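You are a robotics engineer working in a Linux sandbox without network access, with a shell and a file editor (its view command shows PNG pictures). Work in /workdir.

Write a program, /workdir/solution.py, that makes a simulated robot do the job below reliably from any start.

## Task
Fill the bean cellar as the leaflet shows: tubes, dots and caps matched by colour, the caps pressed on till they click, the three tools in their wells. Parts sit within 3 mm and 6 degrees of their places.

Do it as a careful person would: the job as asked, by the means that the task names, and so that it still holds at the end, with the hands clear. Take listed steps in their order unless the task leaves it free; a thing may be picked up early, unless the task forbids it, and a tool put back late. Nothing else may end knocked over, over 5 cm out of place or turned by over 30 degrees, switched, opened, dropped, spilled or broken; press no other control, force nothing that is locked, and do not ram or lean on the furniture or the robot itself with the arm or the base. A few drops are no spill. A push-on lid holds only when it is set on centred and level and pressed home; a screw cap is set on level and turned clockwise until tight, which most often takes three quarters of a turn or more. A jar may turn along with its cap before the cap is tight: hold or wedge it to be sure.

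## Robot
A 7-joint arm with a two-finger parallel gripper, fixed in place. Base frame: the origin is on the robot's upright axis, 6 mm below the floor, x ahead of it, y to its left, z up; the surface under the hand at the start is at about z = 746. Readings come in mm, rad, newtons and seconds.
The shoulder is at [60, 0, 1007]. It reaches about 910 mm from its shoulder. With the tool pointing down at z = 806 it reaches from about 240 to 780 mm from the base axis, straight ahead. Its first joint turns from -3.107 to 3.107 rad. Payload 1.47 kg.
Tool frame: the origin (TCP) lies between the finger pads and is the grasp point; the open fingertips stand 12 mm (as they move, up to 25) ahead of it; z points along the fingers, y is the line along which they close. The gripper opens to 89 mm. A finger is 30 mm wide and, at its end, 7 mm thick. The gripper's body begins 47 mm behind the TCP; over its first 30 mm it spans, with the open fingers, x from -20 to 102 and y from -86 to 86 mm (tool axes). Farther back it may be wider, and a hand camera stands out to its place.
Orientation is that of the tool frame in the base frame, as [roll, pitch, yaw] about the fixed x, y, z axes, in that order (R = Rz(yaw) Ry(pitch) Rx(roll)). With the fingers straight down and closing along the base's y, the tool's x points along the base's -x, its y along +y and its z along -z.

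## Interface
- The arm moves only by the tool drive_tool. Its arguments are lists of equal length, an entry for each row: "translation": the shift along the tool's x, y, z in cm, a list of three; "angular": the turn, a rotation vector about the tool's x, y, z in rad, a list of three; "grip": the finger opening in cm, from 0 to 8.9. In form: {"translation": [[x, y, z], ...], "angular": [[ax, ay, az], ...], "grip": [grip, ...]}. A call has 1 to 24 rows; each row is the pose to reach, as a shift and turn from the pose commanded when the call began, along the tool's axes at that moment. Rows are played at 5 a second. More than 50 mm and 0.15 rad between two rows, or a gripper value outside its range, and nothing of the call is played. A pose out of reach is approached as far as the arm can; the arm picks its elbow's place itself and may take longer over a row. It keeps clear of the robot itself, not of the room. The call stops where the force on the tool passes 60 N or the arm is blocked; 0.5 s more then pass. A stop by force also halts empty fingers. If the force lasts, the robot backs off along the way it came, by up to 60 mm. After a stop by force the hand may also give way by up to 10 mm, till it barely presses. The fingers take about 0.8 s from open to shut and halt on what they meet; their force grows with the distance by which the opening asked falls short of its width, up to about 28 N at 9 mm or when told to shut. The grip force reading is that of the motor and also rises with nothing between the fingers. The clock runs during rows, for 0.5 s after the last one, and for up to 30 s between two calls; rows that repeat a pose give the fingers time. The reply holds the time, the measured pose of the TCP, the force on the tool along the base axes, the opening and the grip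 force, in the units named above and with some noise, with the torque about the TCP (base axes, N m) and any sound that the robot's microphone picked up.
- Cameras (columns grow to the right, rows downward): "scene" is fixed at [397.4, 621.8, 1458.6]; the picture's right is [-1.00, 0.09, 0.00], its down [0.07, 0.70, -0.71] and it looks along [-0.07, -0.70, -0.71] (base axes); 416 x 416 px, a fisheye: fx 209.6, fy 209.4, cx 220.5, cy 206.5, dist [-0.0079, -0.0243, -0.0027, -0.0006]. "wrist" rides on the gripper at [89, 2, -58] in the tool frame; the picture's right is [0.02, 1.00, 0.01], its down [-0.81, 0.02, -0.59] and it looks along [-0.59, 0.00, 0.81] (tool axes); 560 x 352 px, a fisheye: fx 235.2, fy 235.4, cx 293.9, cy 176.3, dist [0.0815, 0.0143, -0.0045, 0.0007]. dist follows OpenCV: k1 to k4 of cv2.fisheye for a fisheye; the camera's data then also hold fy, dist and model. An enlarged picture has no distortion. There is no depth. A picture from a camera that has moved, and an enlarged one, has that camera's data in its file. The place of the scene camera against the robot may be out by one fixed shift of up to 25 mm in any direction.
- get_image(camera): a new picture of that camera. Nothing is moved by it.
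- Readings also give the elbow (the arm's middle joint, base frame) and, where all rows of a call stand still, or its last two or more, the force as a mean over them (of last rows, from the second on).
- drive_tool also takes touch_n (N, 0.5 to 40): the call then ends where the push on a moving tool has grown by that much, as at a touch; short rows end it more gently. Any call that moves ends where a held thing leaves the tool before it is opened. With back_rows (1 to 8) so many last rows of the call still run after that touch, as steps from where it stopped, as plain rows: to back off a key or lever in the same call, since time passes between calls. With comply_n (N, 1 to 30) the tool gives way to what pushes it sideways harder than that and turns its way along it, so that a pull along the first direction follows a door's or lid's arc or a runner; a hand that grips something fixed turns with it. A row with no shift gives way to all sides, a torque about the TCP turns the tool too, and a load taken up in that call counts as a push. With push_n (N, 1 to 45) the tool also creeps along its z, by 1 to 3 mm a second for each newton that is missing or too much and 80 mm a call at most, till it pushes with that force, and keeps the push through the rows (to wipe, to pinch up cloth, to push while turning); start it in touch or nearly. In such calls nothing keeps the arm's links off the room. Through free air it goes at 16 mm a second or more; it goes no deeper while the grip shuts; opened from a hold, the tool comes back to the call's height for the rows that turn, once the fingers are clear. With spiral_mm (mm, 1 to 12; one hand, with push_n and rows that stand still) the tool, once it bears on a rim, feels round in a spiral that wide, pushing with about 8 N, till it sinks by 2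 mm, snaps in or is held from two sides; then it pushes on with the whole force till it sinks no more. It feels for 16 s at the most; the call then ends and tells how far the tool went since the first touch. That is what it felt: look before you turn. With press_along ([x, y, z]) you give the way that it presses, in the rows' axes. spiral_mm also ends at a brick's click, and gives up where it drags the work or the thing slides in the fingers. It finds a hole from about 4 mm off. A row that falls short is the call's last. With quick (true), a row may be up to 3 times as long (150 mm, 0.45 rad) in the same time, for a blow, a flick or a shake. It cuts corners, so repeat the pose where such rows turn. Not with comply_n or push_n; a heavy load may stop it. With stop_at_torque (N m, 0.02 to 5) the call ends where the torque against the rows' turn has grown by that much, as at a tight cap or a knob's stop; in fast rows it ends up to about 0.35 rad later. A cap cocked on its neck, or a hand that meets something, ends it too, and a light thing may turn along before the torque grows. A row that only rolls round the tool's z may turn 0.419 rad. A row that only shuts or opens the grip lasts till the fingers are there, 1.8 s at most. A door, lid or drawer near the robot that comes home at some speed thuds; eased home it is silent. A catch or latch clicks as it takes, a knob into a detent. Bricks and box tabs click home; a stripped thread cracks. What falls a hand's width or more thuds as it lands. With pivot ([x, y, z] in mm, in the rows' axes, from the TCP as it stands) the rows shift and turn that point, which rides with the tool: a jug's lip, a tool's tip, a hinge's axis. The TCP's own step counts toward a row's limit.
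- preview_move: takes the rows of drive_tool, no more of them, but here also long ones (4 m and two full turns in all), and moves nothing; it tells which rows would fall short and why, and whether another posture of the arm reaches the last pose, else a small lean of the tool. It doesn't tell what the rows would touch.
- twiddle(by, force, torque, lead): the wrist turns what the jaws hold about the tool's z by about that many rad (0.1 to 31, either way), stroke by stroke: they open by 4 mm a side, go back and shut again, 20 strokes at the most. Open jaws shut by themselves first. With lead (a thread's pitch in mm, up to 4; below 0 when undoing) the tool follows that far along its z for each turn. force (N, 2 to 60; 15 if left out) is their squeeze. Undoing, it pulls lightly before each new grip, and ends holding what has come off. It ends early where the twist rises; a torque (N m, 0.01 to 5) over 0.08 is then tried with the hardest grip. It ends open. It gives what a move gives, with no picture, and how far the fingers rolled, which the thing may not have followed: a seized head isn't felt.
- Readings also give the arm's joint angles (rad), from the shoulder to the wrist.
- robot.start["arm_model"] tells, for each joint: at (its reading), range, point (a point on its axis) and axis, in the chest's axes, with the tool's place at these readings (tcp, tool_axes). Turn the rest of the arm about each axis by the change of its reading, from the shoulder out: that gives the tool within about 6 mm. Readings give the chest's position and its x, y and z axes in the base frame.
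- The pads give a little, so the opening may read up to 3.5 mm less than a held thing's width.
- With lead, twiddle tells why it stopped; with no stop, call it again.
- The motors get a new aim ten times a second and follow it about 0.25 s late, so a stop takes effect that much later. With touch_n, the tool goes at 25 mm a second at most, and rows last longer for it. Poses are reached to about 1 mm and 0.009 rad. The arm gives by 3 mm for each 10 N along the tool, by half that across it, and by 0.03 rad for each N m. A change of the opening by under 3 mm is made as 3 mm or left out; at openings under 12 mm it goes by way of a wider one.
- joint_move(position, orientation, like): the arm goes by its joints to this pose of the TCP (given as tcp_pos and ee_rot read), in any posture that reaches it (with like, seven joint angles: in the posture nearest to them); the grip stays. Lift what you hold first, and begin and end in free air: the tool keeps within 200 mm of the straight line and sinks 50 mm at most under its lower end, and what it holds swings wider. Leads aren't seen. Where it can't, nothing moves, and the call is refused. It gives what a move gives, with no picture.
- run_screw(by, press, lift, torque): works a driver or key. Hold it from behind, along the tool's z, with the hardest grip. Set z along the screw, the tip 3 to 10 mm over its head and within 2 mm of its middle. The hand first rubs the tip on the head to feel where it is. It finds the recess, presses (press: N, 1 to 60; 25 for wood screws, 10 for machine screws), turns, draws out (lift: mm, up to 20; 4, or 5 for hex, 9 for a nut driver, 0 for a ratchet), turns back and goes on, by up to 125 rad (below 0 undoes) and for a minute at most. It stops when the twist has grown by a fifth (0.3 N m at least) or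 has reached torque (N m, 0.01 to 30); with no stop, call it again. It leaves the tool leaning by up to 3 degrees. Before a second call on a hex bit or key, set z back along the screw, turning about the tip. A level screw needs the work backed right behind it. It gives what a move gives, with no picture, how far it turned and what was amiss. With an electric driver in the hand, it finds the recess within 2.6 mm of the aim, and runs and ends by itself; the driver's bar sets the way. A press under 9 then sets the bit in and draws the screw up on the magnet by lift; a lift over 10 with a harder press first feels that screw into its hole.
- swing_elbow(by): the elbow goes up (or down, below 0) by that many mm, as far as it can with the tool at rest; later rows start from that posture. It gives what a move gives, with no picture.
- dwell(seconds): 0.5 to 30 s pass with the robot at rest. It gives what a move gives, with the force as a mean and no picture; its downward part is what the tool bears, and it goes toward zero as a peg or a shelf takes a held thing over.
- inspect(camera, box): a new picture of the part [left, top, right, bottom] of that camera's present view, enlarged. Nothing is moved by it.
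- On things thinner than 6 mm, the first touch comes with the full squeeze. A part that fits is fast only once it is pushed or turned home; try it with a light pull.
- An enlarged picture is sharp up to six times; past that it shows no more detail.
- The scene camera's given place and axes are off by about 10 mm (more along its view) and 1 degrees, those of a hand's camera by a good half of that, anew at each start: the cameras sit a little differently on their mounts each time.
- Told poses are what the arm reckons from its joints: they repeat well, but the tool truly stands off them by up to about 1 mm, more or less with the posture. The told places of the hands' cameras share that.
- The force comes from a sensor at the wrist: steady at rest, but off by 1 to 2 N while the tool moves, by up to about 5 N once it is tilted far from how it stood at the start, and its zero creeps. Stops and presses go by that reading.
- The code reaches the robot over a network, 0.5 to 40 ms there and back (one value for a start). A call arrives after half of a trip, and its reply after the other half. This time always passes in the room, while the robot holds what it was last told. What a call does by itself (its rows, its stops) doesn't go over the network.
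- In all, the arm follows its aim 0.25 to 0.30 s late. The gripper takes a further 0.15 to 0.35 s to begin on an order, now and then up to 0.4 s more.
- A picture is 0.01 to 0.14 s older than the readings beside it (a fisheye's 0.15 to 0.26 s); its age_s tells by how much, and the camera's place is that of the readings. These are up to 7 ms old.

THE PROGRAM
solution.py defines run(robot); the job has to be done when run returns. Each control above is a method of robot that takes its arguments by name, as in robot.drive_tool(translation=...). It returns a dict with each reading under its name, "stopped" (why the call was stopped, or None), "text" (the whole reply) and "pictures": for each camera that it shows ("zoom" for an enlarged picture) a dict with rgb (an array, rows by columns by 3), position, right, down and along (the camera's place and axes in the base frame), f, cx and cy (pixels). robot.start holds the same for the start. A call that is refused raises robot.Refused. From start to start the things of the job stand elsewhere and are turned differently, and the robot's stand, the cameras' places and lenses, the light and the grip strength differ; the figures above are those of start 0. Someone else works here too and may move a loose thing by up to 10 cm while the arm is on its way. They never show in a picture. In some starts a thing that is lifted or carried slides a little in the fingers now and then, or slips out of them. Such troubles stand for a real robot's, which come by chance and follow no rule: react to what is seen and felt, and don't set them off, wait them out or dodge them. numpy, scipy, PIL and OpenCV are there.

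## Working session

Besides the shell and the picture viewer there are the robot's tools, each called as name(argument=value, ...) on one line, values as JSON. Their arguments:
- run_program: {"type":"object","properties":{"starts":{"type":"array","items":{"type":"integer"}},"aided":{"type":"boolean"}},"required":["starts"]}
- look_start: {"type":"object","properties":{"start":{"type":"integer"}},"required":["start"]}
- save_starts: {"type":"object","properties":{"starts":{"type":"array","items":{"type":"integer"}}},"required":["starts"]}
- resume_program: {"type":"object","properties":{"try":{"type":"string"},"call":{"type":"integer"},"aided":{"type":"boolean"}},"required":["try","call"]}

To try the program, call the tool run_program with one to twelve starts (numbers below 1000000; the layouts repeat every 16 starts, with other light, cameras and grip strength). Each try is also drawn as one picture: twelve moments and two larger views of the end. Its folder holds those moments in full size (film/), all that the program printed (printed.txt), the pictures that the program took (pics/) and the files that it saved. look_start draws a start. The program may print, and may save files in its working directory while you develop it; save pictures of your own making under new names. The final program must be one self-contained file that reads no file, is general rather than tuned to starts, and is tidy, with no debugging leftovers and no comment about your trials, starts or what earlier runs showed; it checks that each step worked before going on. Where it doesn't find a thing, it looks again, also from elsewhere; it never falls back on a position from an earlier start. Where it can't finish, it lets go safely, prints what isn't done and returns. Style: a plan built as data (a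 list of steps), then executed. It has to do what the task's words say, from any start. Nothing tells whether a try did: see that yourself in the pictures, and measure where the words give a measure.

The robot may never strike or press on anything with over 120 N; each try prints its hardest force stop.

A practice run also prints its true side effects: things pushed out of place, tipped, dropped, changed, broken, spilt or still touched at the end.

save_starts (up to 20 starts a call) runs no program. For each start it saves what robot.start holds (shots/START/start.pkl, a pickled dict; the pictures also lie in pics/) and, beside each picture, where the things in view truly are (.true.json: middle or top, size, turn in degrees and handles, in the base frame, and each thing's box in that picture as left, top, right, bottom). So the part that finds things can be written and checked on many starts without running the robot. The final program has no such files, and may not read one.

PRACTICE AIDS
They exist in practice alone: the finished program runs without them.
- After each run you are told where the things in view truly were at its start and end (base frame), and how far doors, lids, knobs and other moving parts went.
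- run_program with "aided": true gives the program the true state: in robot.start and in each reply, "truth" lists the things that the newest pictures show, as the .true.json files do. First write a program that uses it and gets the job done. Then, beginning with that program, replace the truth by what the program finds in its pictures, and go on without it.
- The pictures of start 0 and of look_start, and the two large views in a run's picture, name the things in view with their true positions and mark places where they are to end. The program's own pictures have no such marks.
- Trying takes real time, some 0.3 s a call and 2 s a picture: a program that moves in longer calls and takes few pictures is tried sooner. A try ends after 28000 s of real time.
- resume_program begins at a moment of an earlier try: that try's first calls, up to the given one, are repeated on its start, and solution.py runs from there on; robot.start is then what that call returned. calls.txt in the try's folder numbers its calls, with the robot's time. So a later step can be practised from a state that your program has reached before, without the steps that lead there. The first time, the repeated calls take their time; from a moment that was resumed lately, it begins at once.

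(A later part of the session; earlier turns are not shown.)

```bash
cd /workdir && cat src/h_grasp.py src/j_job.py
```

```text
# ---------------------------------------------------------------- grasps

TRAVEL_HEIGHT = 230.0   # of the TCP over the table
LEAN_LIMIT = 0.3        # a part that leans less than this stands, upright or on its head
UPRIGHT_TILTS = (0.0, 0.1, -0.15, 0.2, 0.3, 0.4, 0.5, 0.6, 0.7)
EDGE_TILTS = (0.12, -0.12)  # for a hold with the pads' edges, where a part stands close by another
LYING_TILTS = (-0.4, -0.25, 0.0, 0.3, 0.6, 0.8, 0.95)
INVERTED_TILTS = {1.05: 0, 0.95: 10, 0.8: 25, 0.65: 35, -0.4: 45, 0.0: 60}  # with their costs
SWIVELS = (0.0, 0.35, -0.35)  # of the hand round a lying part
ROLLS = np.arange(-2.4, 2.41, 0.15)


@dataclass(frozen=True, eq=False)
class Grasp:
    """How to take a part."""
    axes: np.ndarray    # of the tool
    offset: np.ndarray  # of the TCP from the part's foot
    width: float        # of the part between the pads
    opening: float      # of the fingers on their way to it
    cost: float

    def held(self, body):
        """The part in the tool's axes."""
        return replace(body, foot=-self.offset @ self.axes, axis=body.axis @ self.axes)


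def upright_grasp(body, yaw, tilt):
    axes = body.frame @ tool_axes(yaw, tilt)
    width = body.scale * body.shape.width
    tips = body.scale * body.shape.grip_from
    aside = np.clip((body.scale * body.shape.grip_at - tips) * np.sin(tilt), -8, 8)
    if tilt in EDGE_TILTS:
        aside = -9 * np.sign(tilt)
    elif body.shape is CAP:
        aside = np.clip(40 * tilt, -6, 6)
    tips += 15 * abs(np.sin(tilt)) - aside * np.sin(tilt)
    return axes, tips * body.axis - axes @ (-aside, 0.0, fingertip_reach(width)), width


def fallen_grasp(body, height, axes):
    """The pads' lower corners go past the axis at this height, as far as the ground allows."""
    width = 2 * body.scale * body.shape.radius_at(height + np.array([-4, 0, 4])).max()
    steep, aslant = -axes[2, 2], axes[2, 0]
    depth = min(body.at(height)[2] - body.bottom - 2.5 - (width / 2 + 11) * abs(axes[2, 1]), body.shape.height / 2)
    bite = np.clip(depth / (steep + abs(aslant)), 3, 10)
    aside = (15 - bite) * np.clip(aslant / 0.25, -1, 1)
    return axes, body.at(height) - body.foot - axes @ (-aside, 0.0, fingertip_reach(width) - bite), width


def inverted_grasp(body, yaw, tilt):
    """A leaning hand stays back a little, so that the fingertips do not stand out past the part's side."""
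    axes = swing(UP, -body.axis) @ tool_axes(yaw, tilt)
    _, offset, width = fallen_grasp(body, min(14, body.shape.height / 3), axes)
    return axes, offset - 3 * np.sin(tilt) * heading(yaw), width


def grasps(body):
    """The ways to take a part as it stands or lies, the plainest first."""
    bearing = azimuth(body.foot)
    if body.lean < LEAN_LIMIT:
        ways = [(upright_grasp(body, bearing + roll, tilt), abs(roll) + 30 * abs(tilt) + 25 * (tilt in EDGE_TILTS))
                for roll in ROLLS for tilt in UPRIGHT_TILTS + EDGE_TILTS]
    elif body.lean > np.pi - LEAN_LIMIT:
        ways = [(inverted_grasp(body, bearing + roll, tilt), 3 * abs(roll) + cost)
                for roll in ROLLS for tilt, cost in INVERTED_TILTS.items()]
    else:
        along = np.arctan2(body.axis[1], body.axis[0])
        ways = [(fallen_grasp(body, height, turn(swivel * body.axis) @ tool_axes(yaw, tilt)),
                 10 * abs(tilt) + 4 * rank + 45 * abs(swivel))
                for rank, height in enumerate(body.shape.grip_lying)
                for yaw, tilt, swivel in itertools.product((along, along + np.pi), LYING_TILTS, SWIVELS)]
    return sorted((Grasp(axes, offset, width, width + 2 * gap, cost + 1.5 * (7 - gap))
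                   for (axes, offset, width), cost in ways for gap in (7.0, 4.0)), key=lambda grasp: grasp.cost)


def upright_tilt(held):
    """The tool's tilt at which a held part stands upright."""
    return np.arctan2(held.axis[0], -held.axis[2])


class Surroundings:
    """What the hand has to keep clear of: the table with its boards, and points on things."""

    def __init__(self, table_z, points):
        self.table_z, self.points = table_z, points

    def room(self, position, axes, opening):
        """The least distance of hand and forearm from anything, on the straight way down to a pose."""
        boxes = hand_boxes(opening)
        corners = box_corners(boxes) @ axes.T + position
        low, high = corners.min((0, 1)) - 10, corners.max((0, 1)) + 10
        near = self.points[np.all((self.points > low) & (self.points < high), 1)]
        local = (near - position - np.array([0, 15, 30, 50])[:, None, None] * UP) @ axes
        hand_room = box_distance(local, boxes).min(initial=corners[8:, :, 2].min() - self.table_z - 5)
        bone = forearm(position, axes)
        arm_room = min(cdist(bone, self.points).min(), bone[0, 2] - self.table_z - 20) - FOREARM_RADIUS
        return min(hand_room, arm_room)

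    def cost(self, position, axes, *openings):
        """How awkward a pose is; endless where it is out of reach or the hand would hit something."""
        if not all(within_reach(at_height(position, z), axes) for z in (position[2], self.table_z + TRAVEL_HEIGHT)):
            return np.inf
        room = min(self.room(position, axes, opening) for opening in openings)
        return 5 * max(0, 4 - room) + max(0, 10 - room) if room > -4 else np.inf


# ---------------------------------------------------------------- doing the job


class Job:
    def __init__(self, robot):
        self.arm = Arm(robot)
        self.scene = Scene(self.arm)
        self.done, self.pressed = [], []
        self.attempts = collections.Counter()
        self.holding = None  # the step whose part was taken last
        self.origin = None   # the pose at which it was taken
        self.tried = collections.defaultdict(list)  # step -> poses at which it was tried to take its part

    # -- taking a part

    def choose_pose(self, step, point, held_point, tilt, *openings):
        """The cost and the tool's axes of the best way to bring a point in the tool's axes to a point."""
        scene = self.scene
        surroundings = scene.surroundings(step, step.tube)
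        watched = at_height(point, scene.block.top[2]) + np.outer((0, 15, 30), UP)
        options = []
        for yaw in scene.block.yaw + np.arange(24) * np.pi / 12:
            axes = tool_axes(yaw, tilt)
            position = point - axes @ held_point
            roll = abs(wrap(yaw - azimuth(position)))
            cost = surroundings.cost(position, axes, *openings) + roll + 4 * max(0, roll - 2.2)
            options.append((cost + 7 * scene.hidden((position, axes), watched, step, step.tube), axes))
        return min(options, key=lambda option: option[0])

    def choose_upright_pose(self, step, foot, held, width):
        """The same for standing a part of this width on a point; a hand that lies flat needs room to spare."""
        tilt = upright_tilt(held)
        if abs(tilt) <= 0.75:
            return self.choose_pose(step, foot, held.foot, tilt, width + 10)
        if not -1.0 < tilt < 1.35:
            return np.inf, None
        cost, axes = self.choose_pose(step, foot, held.foot, tilt, width + 10, width - 8)
        return np.inf if abs(tilt) > 0.9 and cost > CRAMPED else cost, axes

    def placing_cost(self, step, held, width):
        """How awkward it is to get a part held like this to its place, if need be by way of a new grasp."""
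        cost, _ = self.choose_upright_pose(step, self.scene.seat(step).foot, held, width)
        if np.isinf(cost) and step in self.scene.homes:
            cost = DETOUR + self.choose_upright_pose(step, self.scene.homes[step], held, width)[0]
        return min(cost, 2 * DETOUR)

    def choose_grasp(self, step):
        """The grasp that is best both where the part is and where it is to go; a cramped one is not hurried into."""
        body, surroundings = self.scene.bodies[step], self.scene.surroundings(step)
        placing, best, best_cost = {}, None, np.inf
        for grasp in grasps(body):
            if grasp.cost >= best_cost:
                break
            held, position = grasp.held(body), body.foot + grasp.offset
            cost = surroundings.cost(position, grasp.axes, grasp.opening, grasp.width - 8)
            if cost > CRAMPED and self.attempts[step] <= 2:
                continue
            cost += grasp.cost + sum(30 * ramp(np.linalg.norm(place - position), 120, 0)
                                     for place, axes in self.tried[step] if abs(axes[:, 1] @ grasp.axes[:, 1]) > 0.96)
            if cost < best_cost:
                cost += 100 * max(0, self.scene.obscured(step, (position, grasp.axes)) - 0.2)
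            hold = tuple(np.rint(held.foot))
            if cost < best_cost and hold not in placing:
                placing[hold] = self.placing_cost(step, held, grasp.width)
            if cost < best_cost and cost + placing[hold] < best_cost:
                best, best_cost = grasp, cost + placing[hold]
        if best is None:
            raise Trouble("there is no good way to take it")
        return best

    def reach_for(self, step, grasp):
        """Bring the open fingers round a part, looking at it on the way and once more there."""
        arm, scene = self.arm, self.scene
        body = scene.bodies[step]
        position = body.foot + grasp.offset
        lowest = (box_corners(hand_boxes(grasp.opening)) @ grasp.axes.T + position)[..., 2].min()
        near = body.top + 12 - lowest
        far = max(scene.height(CLEAR_HEIGHT) - lowest, near)
        arm.rise(scene.height(TRAVEL_HEIGHT))
        arm.opening = grasp.opening
        scene.go_over(position + far * UP, grasp.axes)
        arm.feel_to(scene.sight(step).foot + grasp.offset + near * UP)
        body = scene.sight(step) if far > near + 30 else scene.bodies[step]
        arm.feel_to(body.foot + grasp.offset)
        if np.linalg.norm(scene.sight(step).middle - body.middle) > 3.5:
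            raise Trouble("it has shifted")

    def take(self, step):
        arm, scene = self.arm, self.scene
        grasp = self.choose_grasp(step)
        self.tried[step].append((scene.bodies[step].foot + grasp.offset, grasp.axes))
        self.reach_for(step, grasp)
        body = scene.bodies.pop(step)
        scene.lost.pop(step, None)
        arm.set_opening(grasp.width - 12)
        if abs(arm.width - grasp.width + 1) > 4:
            arm.set_opening(grasp.opening)
            raise Trouble("the fingers did not close on it")
        if body.lean < 0.02:
            scene.homes.setdefault(step, body.foot)
        self.holding, self.origin, arm.clicked = step, (arm.position, arm.axes), False
        arm.hold(body)
        arm.held = replace(arm.held, foot=arm.held.foot * (1, 0, 1), axis=unit(arm.held.axis * (1, 0, 1)))
        arm.line(arm.aim + 20 * UP, step=7.0)

    def gauge_held(self, view):
        """Measure how the part sits in the fingers, where it may have slid or swivelled."""
        arm, body = self.arm, self.arm.in_hand()
        across = unit(np.cross(body.axis, arm.axes[:, 1]))
        frame = np.column_stack([across, np.cross(body.axis, across), body.axis])
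        kept, kept_match = refine(view, body, frame, np.array([0.5, 0.5, 0.15, 1.0, 1.5]), np.full(5, 0.01))
        slides = np.arange(6, body.shape.grip_from - body.shape.height + 6, -1.5)
        nudges = lattice(np.arange(-9, 9.1, 1.5), [0], slides, [0], np.arange(-24, 24.1, 2))
        slid, slid_match = measure(view, body, frame, nudges, np.array([5, 0.5, 10, 1.0, 10]))
        if max(kept_match, slid_match) < 0.28:
            raise Trouble("it does not show in the fingers")
        slide, swivel = np.linalg.norm(slid.middle - kept.middle), angle_between(slid.axis, kept.axis)
        doubt = min(0.004 * slide + 2 * max(swivel - 0.015, 0), 0.15) if slide > 1.2 else 0.1
        arm.hold(slid if slid_match > kept_match + doubt else kept)

    # -- setting a part down

    def pose_for(self, foot, axes):
        """The pose near these axes at which the held part stands upright on a point."""
        axes = swing(axes @ self.arm.held.axis, UP) @ axes
        return foot - axes @ self.arm.held.foot, axes

    def mouth(self, step):
        """Where the part's foot is as it starts to go in or on."""
        if step.shape is CAP:
            return self.scene.bodies[step.tube].at(TUBE.height)
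        return self.scene.seat(step).at(WELL_DEPTH)

    def depth(self, step):
        return self.mouth(step)[2] - self.arm.in_hand().foot[2]

    def hover(self, step):
        """Hold the part upright, high over its place."""
        arm, foot = self.arm, self.scene.seat(step).foot
        cost, axes = self.choose_upright_pose(step, foot, arm.held, arm.width)
        if not np.isfinite(cost):
            self.put_back()
            raise Trouble("held like this, there is no room for the hand at its place")
        self.scene.carry_over(*self.pose_for(foot, axes))

    def carry(self, step):
        """Bring the part to just over its place, after a look at both."""
        arm, scene = self.arm, self.scene
        self.hover(step)
        self.gauge_held(arm.close_up(arm.in_hand().skin()))
        if not scene.follow_block(arm.close_up(scene.block.rim())):
            scene.refind_block()
        if step.shape is CAP and not scene.verify(step.tube):
            self.done.remove(step.tube)
            raise Trouble("its tube is not in place")
        self.hover(step)
        arm.line(*self.pose_for(at_height(self.mouth(step), scene.height(CLEAR_HEIGHT)), arm.aim_axes))
        arm.feel_to(*self.pose_for(self.mouth(step) + 8 * UP, arm.aim_axes))

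    def line_up(self, step):
        """Measure the part and its place in one picture."""
        arm, scene = self.arm, self.scene
        around = at_height(self.mouth(step), scene.block.top[2]) + 55 * heading(np.arange(8) * np.pi / 4)
        view = arm.close_up(np.vstack([arm.in_hand().skin(), around]))
        self.gauge_held(view)
        if step.shape is not CAP:
            scene.follow_block(view)
            return
        tube = scene.bodies[step.tube]
        if not scene.shows_seated(step.tube, view):
            scene.bodies[step.tube] = tube

    def enter(self, step):
        """Tap at the mouth, and in a small ring round it, till the part goes in."""
        arm = self.arm
        ring = heading(np.arctan2(arm.axes[1, 0], arm.axes[0, 0]) + np.array([3, 2, 4, 1, 5, 0]) * np.pi / 3)
        for count, offset in enumerate([np.zeros(3), *(0.8 * ring)]):
            if count % 3 == 0:
                self.line_up(step)
            arm.line(*self.pose_for(self.mouth(step) + offset + 2 * UP, arm.aim_axes))
            arm.line(arm.aim - 10 * UP, step=0.8, touch_n=5 if step.shape is CAP else 2.5)
            if self.depth(step) > 5.5:
                return
            arm.line(arm.aim + 2.5 * UP, rest=2)
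        arm.line(*self.pose_for(self.mouth(step), arm.aim_axes))
        arm.play([(arm.aim, arm.aim_axes)] * 3, push_n=8, spiral_mm=4, press_along=(-UP @ arm.aim_axes).tolist())
        if self.depth(step) < 3:
            raise Trouble("it did not go in")

    def let_go(self):
        """Open the fingers a little and lift them clear; gives the part as it was left."""
        arm, body = self.arm, self.arm.in_hand()
        arm.held = None
        arm.set_opening(arm.width + 10)
        arm.rise(max(body.top + 55, self.scene.height(160)), step=15.0, rest=2)
        return body

    def place(self, step):
        arm, scene = self.arm, self.scene
        self.carry(step)
        self.enter(step)
        full = self.mouth(step)[2] - scene.seat(step).foot[2]
        arm.line(arm.aim - (full - self.depth(step) + 6) * UP, step=1.5, touch_n=8 if step.shape is CAP else 4)
        if self.depth(step) < full / 2:
            raise Trouble("it stuck on the way in")
        self.let_go()
        if not scene.verify(step):
            raise Trouble("it does not sit in its place")
        if arm.clicked:
            self.pressed.append(step)

    def set_down(self, position, axes):
        """Lower the held part from over a pose till it bears on something, and leave it there."""
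        arm, scene = self.arm, self.scene
        scene.carry_over(position, axes)
        if arm.line(position + 8 * UP, step=5.0, touch_n=3):
            arm.line(position - 30 * UP, step=1.0, touch_n=2)
        scene.bodies[self.holding] = self.let_go()

    def rests(self, step):
        """The ways to leave a part for a while, the best first: its lean and the spots that it may rest on."""
        scene = self.scene
        board = scene.height(BOARD_HEIGHT)
        own = [scene.homes[step]] if step in scene.homes else []
        wells = [at_height(home, board) for other, home in scene.homes.items()
                 if home[2] > scene.height(2.5) and (other.shape is not CAP or step.shape is not CAP)]
        wells += list(scene.block.point(WELLS))
        on_side = np.pi / 2 - step.shape.lying_slope / 2
        on_head = [at_height(home, board) for home in own if step.shape.max_lean == np.pi]
        return (0.0, own), (on_side, wells), (on_side + 0.2, wells), (1.85, wells), (np.pi, on_head)

    def resting_pose(self, lean, spots):
        """The best pose at which the held part rests so on one of the spots and can be taken anew, or None."""
        held, opening = self.arm.held, self.arm.width + 10
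        surroundings = self.scene.surroundings()
        tilt = upright_tilt(held) - np.sign(upright_tilt(held)) * lean
        best, best_cost = None, np.inf if abs(tilt) < 1.4 else -np.inf
        for spot, yaw in itertools.product(spots, np.arange(24) * np.pi / 12):
            axes = tool_axes(yaw, tilt)
            body = held.moved(axes, 0.0)
            position = spot - at_height(body.at(0.375 * body.shape.height), body.bottom)
            near = surroundings.points[surroundings.points[:, 2] > spot[2] + 1]
            gap = cdist((body.skin() + position)[:, :2], near[:, :2]).min(initial=45)
            cost = surroundings.cost(position, axes, opening) + abs(wrap(yaw - azimuth(spot))) - gap / 2
            if body.slant > LEAN_LIMIT:
                from_head = tool_axes(np.arctan2(-body.axis[1], -body.axis[0]), 0.8)
                cost += min(surroundings.cost(position, from_head, opening), 60)
            if gap > 2 and cost < best_cost:
                best, best_cost = (position, axes), cost
        return best

    def put_back(self):
        """Put the held part down so that it can be taken anew; at worst, as it was taken."""
        poses = itertools.starmap(self.resting_pose, self.rests(self.holding))
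        self.set_down(*next(filter(None, poses), self.origin))

    def press(self, step):
        """Press a cap with the shut fingers, harder and harder till it clicks."""
        arm, top = self.arm, self.scene.bodies[step].at(CAP.height)
        for tilt in (0.0, 0.1, 0.2, 0.3, 0.45):
            fingertip = np.array([-13.0 if tilt else 0.0, 0.0, fingertip_reach(0.0)])
            cost, axes = self.choose_pose(step, top, fingertip, tilt, 0.0)
            if np.isfinite(cost):
                break
        position = top - axes @ fingertip
        self.scene.go_over(position + 20 * UP, axes)
        arm.set_opening(0.0)
        arm.clicked = False
        if arm.line(position - 8 * UP, step=2.0, touch_n=4):
            del self.scene.bodies[step]
            raise Trouble("the fingers did not meet the cap")
        spot = arm.position
        while not arm.clicked and arm.force[2] < PRESS_FORCE and spot[2] - arm.aim[2] < 45:
            easing = at_height(spot - arm.position + 0.3 * arm.force, 0.0)
            if not arm.line(arm.aim + easing - (5 if arm.force[2] < 36 else 2.5) * UP, step=2.5):
                break
        arm.line(spot)
        arm.rise(position[2] + 40)
        if not arm.clicked:
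            raise Trouble("it did not click")
        self.pressed.append(step)

    # -- the steps

    def perform(self, step):
        """One attempt at a step, from wherever its part now is."""
        arm, scene = self.arm, self.scene
        if arm.held and (self.holding != step or self.attempts[step] % 2 == 1):
            self.put_back()
        if not arm.held and (step not in scene.bodies or self.attempts[step] > 1):
            scene.seek(step)
            scene.refind_block()
        if not arm.held and not scene.seated(step):
            self.take(step)
        if arm.held:
            self.place(step)
        if step.shape is CAP and step not in self.pressed:
            self.press(step)
        self.done.append(step)

    def look_over(self):
        """Look at every part once more; a step whose part has left its place is taken up again."""
        scene = self.scene
        scene.refind_block()
        block = scene.block
        side = min(block.yaw - np.pi / 2, block.yaw + np.pi / 2, key=lambda yaw: abs(wrap(yaw - azimuth(block.top))))
        scene.go_over(at_height(block.top + 50 * heading(side), scene.height(190)), tool_axes(side))
        self.done = list(filter(scene.verify, self.done))

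    def withdraw(self):
        """Put down what is still held and lift the hand clear."""
        if self.arm.held:
            self.put_back()
        self.arm.rise(self.scene.height(TRAVEL_HEIGHT + 40))

    def attempt(self, label, action, *arguments):
        """Run an action; tells whether it went without trouble."""
        try:
            action(*arguments)
        except (Trouble, self.arm.robot.Refused) as trouble:
            print(f"{label}: {trouble}")
            return False
        return True

    def remaining(self):
        return [step for step in PLAN if step not in self.done]

    def next_step(self):
        """A step of the first open stage; one that has failed twice waits till the others have had their turn."""
        for stage in STAGES:
            steps = [step for step in stage if step in self.remaining()]
            if steps:
                step = min(steps, key=lambda step: self.attempts[step] // 2)
                return step if self.attempts[step] < MAX_ATTEMPTS else None
        return None

    def work(self):
        for look in (self.scene.study_block, self.scene.survey):
            if not any(self.attempt("first look", look) for _ in range(3)):
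                return
        while step := self.next_step():
            self.attempts[step] += 1
            self.attempt(step, self.perform, step)
            if not self.remaining():
                self.attempt("last look", self.look_over)


def run(robot):
    job = Job(robot)
    job.work()
    job.attempt("withdrawing", job.withdraw)
    left = job.remaining()
    print("Not done: " + ", ".join(map(str, left)) if left else "The bean cellar is filled.")
```

```bash
cd /workdir && cat src/a_geometry.py src/b_view.py src/bw_hand.py src/c_block.py src/d_shapes.py
```

```text
"""Fill the bean cellar: six tubes, six caps and three tools, in the leaflet's order.

The hand camera is calibrated on the holes of the block, the parts are found in a
survey of the table, and each part is measured again just before it is taken, while
it is held and after it is set down.  Lengths are in mm, angles in rad, forces in N.
"""
import collections
import contextlib
import functools
import itertools
import re
from dataclasses import dataclass, field, replace

import cv2
import numpy as np
from scipy import ndimage
from scipy.optimize import least_squares, linear_sum_assignment
from scipy.spatial.distance import cdist
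from scipy.spatial.transform import Rotation

# ---------------------------------------------------------------- geometry

SHOULDER = np.array([60.0, 0.0, 1007.0])
UP = np.array([0.0, 0.0, 1.0])
ROUGH_TABLE_Z = 746.0


def wrap(angle):
    return (angle + np.pi) % (2 * np.pi) - np.pi


def unit(vector):
    return vector / np.maximum(np.linalg.norm(vector, axis=-1, keepdims=True), 1e-12)


def heading(angle):
    return np.stack([np.cos(angle), np.sin(angle), np.zeros_like(angle)], -1)


def azimuth(point):
    return np.arctan2(point[1] - SHOULDER[1], point[0] - SHOULDER[0])


def radius(point):
    return np.hypot(point[0] - SHOULDER[0], point[1] - SHOULDER[1])


def polar(angle, distance, z):
    return at_height(SHOULDER + distance * heading(angle), z)


def at_height(point, z):
    return np.array([point[0], point[1], z])


def turn(rotvec):
    return Rotation.from_rotvec(rotvec).as_matrix()


def angle_between(a, b):
    return np.arctan2(np.linalg.norm(np.cross(a, b)), a @ b)


def swing(a, b):
    """The least rotation that takes direction a to direction b."""
    return turn(unit(np.cross(a, b)) * angle_between(a, b))


def tool_axes(yaw, tilt=0.0):
    """Fingers down and the camera on the side of yaw; tilt swings the fingers to that side."""
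    return Rotation.from_euler("xyz", [np.pi, -tilt, yaw]).as_matrix()


def yaw_of(axes):
    return np.arctan2(axes[1, 1], axes[0, 1]) + np.pi / 2


def directions(spacing):
    """Unit vectors all round, about this angle apart."""
    leans = np.linspace(0, np.pi, round(np.pi / spacing) + 1)
    counts = np.maximum(np.rint(2 * np.pi * np.sin(leans) / spacing), 1)
    return cones(zip(leans, counts))


def cones(rings):
    """Unit vectors spread evenly round the vertical, for each (lean, count)."""
    return [np.sin(lean) * way + np.cos(lean) * UP
            for lean, count in rings for way in heading(np.arange(count) * 2 * np.pi / count)]


def lattice(*ticks):
    return np.stack(np.meshgrid(*ticks, indexing="ij"), -1).reshape(-1, len(ticks)).astype(float)


def ramp(value, low, high):
    return np.clip((value - low) / (high - low), 0, 1).astype(np.float32)


def peaks(score, spacing, count, floor):
    """(row, column) of the highest local maxima of a map."""
    rows, cols = np.nonzero((score == ndimage.maximum_filter(score, spacing)) & (score > floor))
    order = np.argsort(-score[rows, cols])[:count]
    return list(zip(rows[order], cols[order]))


# ---------------------------------------------------------------- pictures


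class View:
    """A picture with its camera; fix is the camera's shift and turn against its told place."""

    def __init__(self, picture, fix=np.zeros(6)):
        self.picture, self.fix = picture, fix
        self.rgb = picture["rgb"]
        told = np.array([picture["right"], picture["down"], picture["along"]], float).T
        self.eye = np.asarray(picture["position"], float) + told @ fix[:3]
        self.axes = told @ turn(fix[3:])
        self.focal = np.array([picture["f"], picture.get("fy", picture["f"])])
        self.middle = np.array([picture["cx"], picture["cy"]])
        self.size = np.array(self.rgb.shape[1::-1])

    def project(self, points):
        local = (np.asarray(points) - self.eye) @ self.axes
        if "dist" in self.picture:
            off_axis = np.hypot(local[..., 0], local[..., 1]) + 1e-9
            theta = np.minimum(np.arctan2(off_axis, local[..., 2]), 1.6)
            gain = theta * np.polyval([*self.picture["dist"][::-1], 1.0], theta ** 2) / off_axis
        else:
            gain = 1.0 / np.maximum(local[..., 2], 1.0)
        return self.middle + self.focal * local[..., :2] * gain[..., None]

    def pixels_per_mm(self, point):
        return self.focal[0] / np.linalg.norm(point - self.eye)

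    def shows(self, pixels):
        """Whether pixels lie in the picture and are not covered by something known."""
        inside = np.all((pixels > 1) & (pixels < self.size - 2), -1)
        if "covered" in self.picture:
            inside &= sample(self.picture["covered"], pixels) == 0
        return inside

    def cover(self, clouds):
        """A mask of the pixels that convex things, given as clouds of points, cover."""
        mask = np.zeros(self.rgb.shape[:2], np.uint8)
        for cloud in clouds:
            pixels = np.clip(self.project(cloud), -5000, 5000)
            cv2.fillConvexPoly(mask, cv2.convexHull(np.rint(pixels).astype(np.int32)), 255)
        return mask

    def without(self, clouds):
        """The same view, with what these things cover left out."""
        return View({**self.picture, "covered": self.picture.get("covered", 0) | self.cover(clouds)}, self.fix)


def sight_lines(eye, points):
    """For each point, places on the first stretch of its way to the eye."""
    return points[:, None] + unit(eye - points)[:, None] * np.geomspace(1.0, 130.0, 40)[:, None]


def sample(image, pixels):
    """Bilinear values of an image at an array of (column, row) places."""
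    flat = np.clip(pixels, -1e4, 1e4).reshape(-1, 2).astype(np.float32)
    grid = np.pad(flat, ((0, -len(flat) % 512), (0, 0))).reshape(-1, 512, 2)
    values = cv2.remap(image, grid, None, cv2.INTER_LINEAR, borderMode=cv2.BORDER_REPLICATE)
    values = values.reshape(-1, *image.shape[2:])[:len(flat)]
    return values.reshape(*pixels.shape[:-1], *image.shape[2:])


def edge_profiles(view, points, outward, span):
    """Colours along lines of +-span mm across the picture of an outline.

    Returns the outline's pixels, the lines' pixel step per mm, the offsets and the colours.
    """
    pixels = view.project(points)
    normal = unit(view.project(points + 0.1 * outward) - pixels)
    step = normal * (view.focal[0] / np.linalg.norm(points - view.eye, axis=1))[:, None]
    offsets = np.linspace(-span, span, 61)
    lines = pixels[:, None] + step[:, None] * offsets[None, :, None]
    return pixels, step, offsets, sample(view.rgb.astype(np.float32), lines)


def crest(strength, offsets):
    """Offset and height of the highest crest in each row, to a fraction of a sample."""
    best = strength[:, 1:-1].argmax(1) + 1
    left, top, right = (strength[np.arange(len(best)), best + k] for k in (-1, 0, 1))
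    shift = np.clip(0.5 * (right - left) / np.maximum(2 * top - left - right, 1e-9), -1, 1)
    return offsets[best] + shift * (offsets[1] - offsets[0]), np.where((top >= left) & (top >= right), top, 0)


# ---------------------------------------------------------------- the hand's bulk


def fingertip_reach(opening):
    """How far the fingertips stand ahead of the TCP; they swing on 55 mm links."""
    return np.sqrt(55.0 ** 2 - (opening / 2 - 9.0) ** 2) - 30.0


def hand_boxes(opening):
    """Boxes (low corner, high corner; tool axes) that hold the fingers, the body and the camera."""
    tip, pad = fingertip_reach(opening), opening / 2
    finger = [((-15, pad, tip - 20), (15, pad + 8, tip)),
              ((-16, pad, tip - 42), (16, pad + 15, tip - 20)),
              ((-20, pad, tip - 60), (20, pad + 28, tip - 42)),
              ((-20, pad, -110), (20, pad + 45, tip - 60))]
    mirrored = [((x0, -y1, z0), (x1, -y0, z1)) for (x0, y0, z0), (x1, y1, z1) in finger]
    body = [((-22, -60, -77), (22, 60, -47)), ((-65, -65, -260), (45, 65, -77)),
            ((68, -32, -115), (114, 32, -44))]
    return np.array(finger + mirrored + body, float)


def box_corners(boxes):
    return np.array([list(itertools.product(*box.T)) for box in boxes])


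def box_distance(points, boxes):
    """Each point's distance from the nearest box, below 0 inside it."""
    outside = np.maximum(boxes[:, 0] - points[..., None, :], points[..., None, :] - boxes[:, 1])
    return (np.linalg.norm(np.maximum(outside, 0), axis=-1) + np.minimum(outside.max(-1), 0)).min(-1)


def fingers_hide(view, points):
    """Whether a finger stands between the points and the camera."""
    position, axes, opening = view.picture["hand"]
    eye = (view.eye - position) @ axes
    ways = (points - view.eye) @ axes + 1e-9
    cuts = (hand_boxes(opening + 1.5)[:8] - eye) / ways[:, None, None]
    enter, leave = cuts.min(2).max(2), cuts.max(2).min(2)
    return np.any((enter < leave) & (enter > 0) & (enter < 1), 1)


# ---------------------------------------------------------------- the block

# Drawing of the block's top at scale 1, as (x, y, radius); the scale is measured.
BLOCK_SIZE = np.array([280.0, 115.0, 40.0])
HOLES = np.array([[-112.5 + 45 * i, 28.0, 15.6] for i in range(6)])
WELLS = np.array([[-85.0, -30.0, 10.1], [0.0, -30.0, 11.5], [85.0, -30.0, 7.5]])
DOTS = np.array([[x, 3.0, 5.0] for x in HOLES[:, 0]])
MARKS = np.vstack([HOLES, WELLS, DOTS])
OPENINGS = tuple(range(9))
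DOT_MARKS = tuple(range(9, 15))


@dataclass(frozen=True)
class Block:
    top: np.ndarray
    yaw: float
    scale: float

    def point(self, drawn):
        drawn = self.scale * np.asarray(drawn, float)
        return self.top + drawn[..., :1] * heading(self.yaw) + drawn[..., 1:2] * heading(self.yaw + np.pi / 2)

    def rim(self):
        return self.point(BLOCK_SIZE[:2] / 2 * list(itertools.product((-1, -0.5, 0, 0.5, 1), (-1, 1))))

    def circles(self, marks, count=40):
        """Points on the edges of the given marks, with the edges' tangents."""
        ring = heading(self.yaw + np.arange(count) * 2 * np.pi / count)
        drawn = MARKS[list(marks)]
        points = self.point(drawn)[:, None] + self.scale * drawn[:, 2, None, None] * ring
        return points.reshape(-1, 3), np.tile(np.cross(UP, ring), (len(drawn), 1))

    def changed(self, by):
        return Block(self.top + by[:3], self.yaw + by[3] / 100, self.scale + by[4] / 100)

    def hides(self, eye, points, margin):
        """Whether the block, grown by a margin, stands between the points and the eye."""
        middle = self.top - self.scale * BLOCK_SIZE[2] / 2 * UP
        local = (sight_lines(eye, points) - middle) @ turn(self.yaw * UP)
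        return np.any(np.all(np.abs(local) < self.scale * BLOCK_SIZE / 2 + margin, 2), 1)

    @property
    def table_z(self):
        return self.top[2] - self.scale * BLOCK_SIZE[2]


def darkness(shade, size):
    """How much darker a disc of this radius (cells) is than its surroundings, on every side."""
    contrast = []
    for way in heading(np.arange(12) * np.pi / 6)[:, :2]:
        outer, inner = (np.roll(shade, tuple(np.rint(way * r).astype(int)), (0, 1))
                        for r in (1.15 * size + 1.2, 0.75 * size - 0.8))
        contrast.append(np.minimum(outer - inner, 0.8))
    return cv2.GaussianBlur(np.sort(contrast, 0)[:6].mean(0), (0, 0), 1.0)


def spot_block(view, centre, reach, cell=2.0):
    """The best match of the block's pattern of holes within reach of a point, or None."""
    ticks = np.arange(-reach, reach, cell)
    grid = centre + np.stack([*np.meshgrid(ticks, ticks), np.zeros((len(ticks),) * 2)], -1)
    pixels = view.project(grid)
    shade = np.log(sample(cv2.GaussianBlur(view.rgb.max(2).astype(np.float32), (0, 0), 0.7), pixels) + 8)
    maps = {size: darkness(shade, size / cell) * view.shows(pixels) for size in set(MARKS[:9, 2])}
    spots = [grid[p] for p in peaks(maps[HOLES[0, 2]], 11, 20, 0.15)]
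    best, best_score = None, 3.0
    for a, b in itertools.permutations(spots, 2):
        for first, last in itertools.combinations(range(6), 2):
            scale = np.linalg.norm(b - a) / (HOLES[last, 0] - HOLES[first, 0])
            if last - first < 3 or not 0.82 < scale < 1.18:
                continue
            block = Block(np.zeros(3), np.arctan2(*(b - a)[1::-1]), scale)
            block = replace(block, top=a - block.point(HOLES[first]))
            cells = (block.point(MARKS[:9]) - grid[0, 0])[:, :2] / cell
            match = np.array([sample(maps[size], at[None])[0] for size, at in zip(MARKS[:9, 2], cells)])
            score = np.maximum(match, 0).sum()
            if score > best_score and np.sum(match[:6] > 0.15) >= 5 and np.sum(match[6:] > 0.1) >= 2:
                best, best_score = block, score
    return best


@dataclass
class Edges:
    """Edge points found in a view for the points of an outline."""
    pixels: np.ndarray
    normals: np.ndarray
    good: np.ndarray

    def misfit(self, view, points):
        return np.sum((view.project(points) - self.pixels) * self.normals, 1)[self.good]


def block_edges(view, block, marks, span):
    points, tangents = block.circles(marks)
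    outward = unit(np.cross(tangents, view.eye - points))
    pixels, step, offsets, colours = edge_profiles(view, points, outward, span)
    slope = ndimage.gaussian_filter1d(colours, max(1.0, 7.0 / span), axis=1, order=1)
    is_opening = np.repeat(np.isin(marks, OPENINGS), len(points) // len(marks))
    strength = np.where(is_opening[:, None], slope.sum(2), np.abs(slope).sum(2))
    offset, height = crest(strength, offsets)
    found = pixels + step * offset[:, None]
    along = unit(view.project(points + 0.1 * tangents) - pixels)
    return Edges(found, along[:, ::-1] * (1, -1), view.shows(found) & (height > 0.3 * span))


def fit_block(view, block, marks, free, spans):
    """Fit the free ones of (x, y, z, yaw, scale); also gives the edges and the share that agrees."""
    basis = np.eye(5)[list(free)]
    for span in spans:
        edges = block_edges(view, block, marks, span)
        if edges.good.sum() < 40:
            return block, edges, 0.0
        fit = least_squares(lambda x: edges.misfit(view, block.changed(x @ basis).circles(marks)[0]),
                            np.zeros(len(basis)), loss="cauchy", f_scale=0.4 * span)
        block = block.changed(fit.x @ basis)
    pixels_per_mm = view.focal[0] / np.linalg.norm(block.top - view.eye)
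    return block, edges, np.mean(np.abs(fit.fun) < 0.5 * pixels_per_mm)


def calibrate(sightings, block):
    """The camera's fix and the block that best explain hole edges seen from many sides."""
    def misfit(x):
        points = block.changed(x[6:]).circles(OPENINGS)[0]
        fix = x[:6] * (1, 1, 1, 0.002, 0.002, 0.002)
        return np.concatenate([e.misfit(View(p, fix), points) for p, e in sightings] + [0.15 * x[:6]])

    fit = least_squares(misfit, np.zeros(11), loss="soft_l1", f_scale=0.5)
    return fit.x[:6] * (1, 1, 1, 0.002, 0.002, 0.002), block.changed(fit.x[6:]), np.median(np.abs(fit.fun))


# ---------------------------------------------------------------- the parts


@dataclass(frozen=True)
class Shape:
    """A round part at scale 1; heights count from its foot."""
    name: str
    profile: tuple      # (height, radius) from foot to top
    rings: tuple        # (height, radius) of the edges that run round it
    sides: tuple        # spans of height over which its flanks show
    paints: tuple       # (height, radius, look) of telling spots
    grip_from: float    # height that the fingertips reach down to
    grip_at: float      # height at which the pads bear
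    grip_lying: tuple   # such heights for when it lies on its side, the best first
    blunt_rings: tuple = ()  # edges that show only on the far side, against the background
    lying_slope: float = 0.0
    roughness: float = 0.3  # how far its true edges may stray from these
    fair_match: float = 0.42  # of its outline; chance edges stay under it
    max_lean: float = 2.2  # more for a part that can come to rest on its head
    tinted: tuple = ()  # (height, radius) of spots that have the part's own colour
    shaded: tuple = ()  # heights of some light spots and, last, of a black one

    @property
    def height(self):
        return self.profile[-1][0]

    @property
    def width(self):
        return 2 * max(r for _, r in self.profile)

    def radius_at(self, height):
        return np.interp(height, *zip(*self.profile), left=-1, right=-1)


TUBE = Shape("tube", ((0, 15.0), (88, 15.0)),
             rings=((0, 14.0), (40, 15.2), (64, 15.2), (87.7, 15.0), (88.2, 13.55)), sides=((3, 86),),
             paints=((52, 15, "vivid"), (76, 0, "dark")), grip_from=54, grip_at=71,
             grip_lying=(60, 71, 82, 48, 32, 18, 6), tinted=((43, 15), (61, 15)))
CAP = Shape("cap", ((0, 17.9), (13.2, 17.9), (16.5, 16.25), (18, 0.1)),
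            rings=((0.2, 17.9), (0, 16.2), (0.9, 15.25), (16.45, 16.22)), sides=((1, 12),),
            paints=((17, 10, "vivid"), (17, -10, "vivid")), grip_from=2.5, grip_at=8, grip_lying=(8,),
            blunt_rings=((13.2, 17.9),), fair_match=0.63, max_lean=np.pi, tinted=((9, 13.5), (9, -13.5)))
FUNNEL = Shape("funnel", ((0, 9.5), (28, 9.5), (50, 25.0), (60, 25.0)),
               rings=((0, 9.5), (50, 25.0), (60, 25.0), (60.1, 24.2)), sides=((2, 27), (51, 59)),
               paints=((60, 10, "grey"), (60, -14, "grey")), grip_from=36, grip_at=55, grip_lying=(55, 12),
               lying_slope=0.3, max_lean=np.pi)
MISTER = Shape("mister", ((0, 10.0), (1.5, 11.0), (50, 11.0), (52.5, 9.0), (52.6, 7.5), (64, 7.5), (64.1, 5.4),
                          (73, 5.4), (74, 4.9)),
               rings=((1.5, 11.0), (50, 11.0), (64, 7.45), (74, 4.7)), sides=((3, 48), (65, 73)),
               paints=((32, 6, "pale"), (69, 0, "dark")), grip_from=34, grip_at=42,
               grip_lying=(42, 30, 18, 6), shaded=(20, 42, 58, 69))
BRUSH = Shape("brush", ((0, 6.95), (50, 6.95), (50.1, 7.4), (62, 7.4), (62.1, 7.05), (77, 10.0), (84, 9.9)),
              rings=((0, 6.95), (50, 7.4), (62, 7.3), (84, 9.6)), sides=((2, 49), (51, 61), (64, 76), (78, 83)),
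              paints=((80, 0, "dark"), (72, 3, "dark"), (45, 3, "warm")), grip_from=46, grip_at=80,
              grip_lying=(50, 80, 36, 20, 6), roughness=0.48, shaded=(20, 34, 44, 68))


@dataclass(frozen=True, eq=False)
class Body:
    """A shape at a place; foot and axis may also hold many trial places."""
    shape: Shape
    scale: float
    foot: np.ndarray
    axis: np.ndarray = field(default_factory=UP.copy)
    hue: float = None

    def at(self, height):
        return self.foot + self.scale * height * self.axis

    @property
    def middle(self):
        return self.at(self.shape.height / 2)

    @property
    def lean(self):
        return angle_between(self.axis, UP)

    @property
    def slant(self):
        """How far it is from standing straight, on its foot or on its head."""
        return min(self.lean, np.pi - self.lean)

    @property
    def frame(self):
        return swing(UP, unit(self.axis + 1e-6))

    @property
    def bottom(self):
        return self.skin()[:, 2].min()

    @property
    def top(self):
        return self.skin()[:, 2].max()

    def straight(self):
        return self.turned(np.sign(self.axis[2]) * UP, self.shape.height / 2)

    def turned(self, axis, pivot):
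        return replace(self, foot=self.at(pivot) - self.scale * pivot * axis, axis=axis)

    def lookalikes(self):
        """The places that are easily taken for this one: end for end or, if it is squat, turned any way."""
        if self.shape.height < 1.5 * self.shape.width:
            return [self.turned(axis, self.shape.height / 2) for axis in directions(0.35)]
        pivot = np.mean([height for height, _ in self.shape.tinted] or self.shape.height / 2)
        axes = [self.frame @ axis for axis in cones([(0, 1), (0.2, 6), (np.pi - 0.2, 6), (np.pi, 1)])]
        return [self.turned(axis, pivot) for axis in axes if angle_between(axis, UP) <= self.shape.max_lean]

    def resting(self, ground, axis):
        """With its middle over points on the ground, and touching that ground."""
        level = np.hypot(axis[0], axis[1])
        lift = max(size * level - height * axis[2] for height, size in self.shape.profile)
        shift = self.scale * at_height(-self.shape.height / 2 * axis, lift)
        return replace(self, foot=ground + shift, axis=axis)

    def moved(self, axes, shift):
        return replace(self, foot=self.foot @ axes.T + shift, axis=self.axis @ axes.T)

    def pick(self, index):
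        return replace(self, foot=self.foot[index], axis=np.broadcast_to(self.axis, self.foot.shape)[index])

    def skin(self):
        """Points all over the surface."""
        heights = np.linspace(0, self.shape.height, 2 + int(self.shape.height / 9))
        ring = heading(np.arange(16) * np.pi / 8) @ self.frame.T
        radii = np.maximum(self.shape.radius_at(heights), self.shape.radius_at(heights - 4))
        return (self.at(heights[:, None, None]) + self.scale * radii[:, None, None] * ring).reshape(-1, 3)

    def hides(self, eye, points, margin):
        """Whether the body, grown by a margin, stands between the points and the eye."""
        local = (sight_lines(eye, points) - self.foot) / self.scale
        height = local @ self.axis
        off_axis = np.sqrt(np.maximum(np.sum(local ** 2, -1) - height ** 2, 0))
        solid = self.shape.radius_at(np.clip(height, 0, self.shape.height)) + margin
        return np.any((off_axis < solid) & (height > -margin) & (height < self.shape.height + margin), 1)

    def facing(self, eye):
        """Per place: foot, axis, the ways towards and past the eye, and the eye's distance and height."""
        foot = np.atleast_2d(self.foot)[:, None]
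        axis = np.broadcast_to(self.axis, foot[:, 0].shape)[:, None]
        height = np.sum((eye - foot) * axis, -1, keepdims=True)
        across = eye - foot - height * axis
        distance = np.linalg.norm(across, axis=-1, keepdims=True) + 1e-6
        return foot, axis, across / distance, np.cross(axis, across / distance), distance, height

    def outline(self, eye, spacing):
        """Points and tangents of the edges, per place, about spacing mm apart."""
        height, size, angle, side, slope = outline_table(self.shape, spacing)
        foot, axis, towards, past, distance, eye_height = self.facing(eye)
        height, size = self.scale * height, self.scale * size
        grazing = np.arccos(np.clip((size + slope * (eye_height - height)) / distance, -1, 1))
        angle = angle + side * grazing
        out = np.cos(angle) * towards + np.sin(angle) * past
        return foot + height * axis + size * out, np.where(np.abs(side) < 1, np.cross(axis, out), axis + slope * out)

    def shown_outline(self, eye):
        points = self.outline(eye, 6.0)[0][0]
        return points[~self.hides(eye, points, -0.3)]

    def paint_points(self, eye, height, size):
        foot, axis, towards, past, _, _ = self.facing(eye)
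        angle = np.array([-0.6, 0.0, 0.6])[:, None]
        return foot + self.scale * (height * axis + size * (np.cos(angle) * towards + np.sin(angle) * past))


@functools.lru_cache(maxsize=None)
def outline_table(shape, spacing):
    """Columns of height, radius, angle, share of the grazing angle (-1 or 1 on a flank) and slope for an outline."""
    rows = []
    for ring in shape.rings + shape.blunt_rings:
        count = max(8, int(2 * np.pi * ring[1] / spacing))
        rows += [(*ring, 2 * np.pi * way, 1 - 2 * way if ring in shape.blunt_rings else 0, 0)
                 for way in (np.arange(count) + 0.5) / count]
    for low, high in shape.sides:
        slope = (shape.radius_at(high) - shape.radius_at(low)) / (high - low)
        for height in np.linspace(low, high, max(2, int((high - low) / (1.5 * spacing)))):
            rows += [(height, shape.radius_at(height), 0, side, slope) for side in (-1, 1)]
    return np.array(rows).T[..., None]
```

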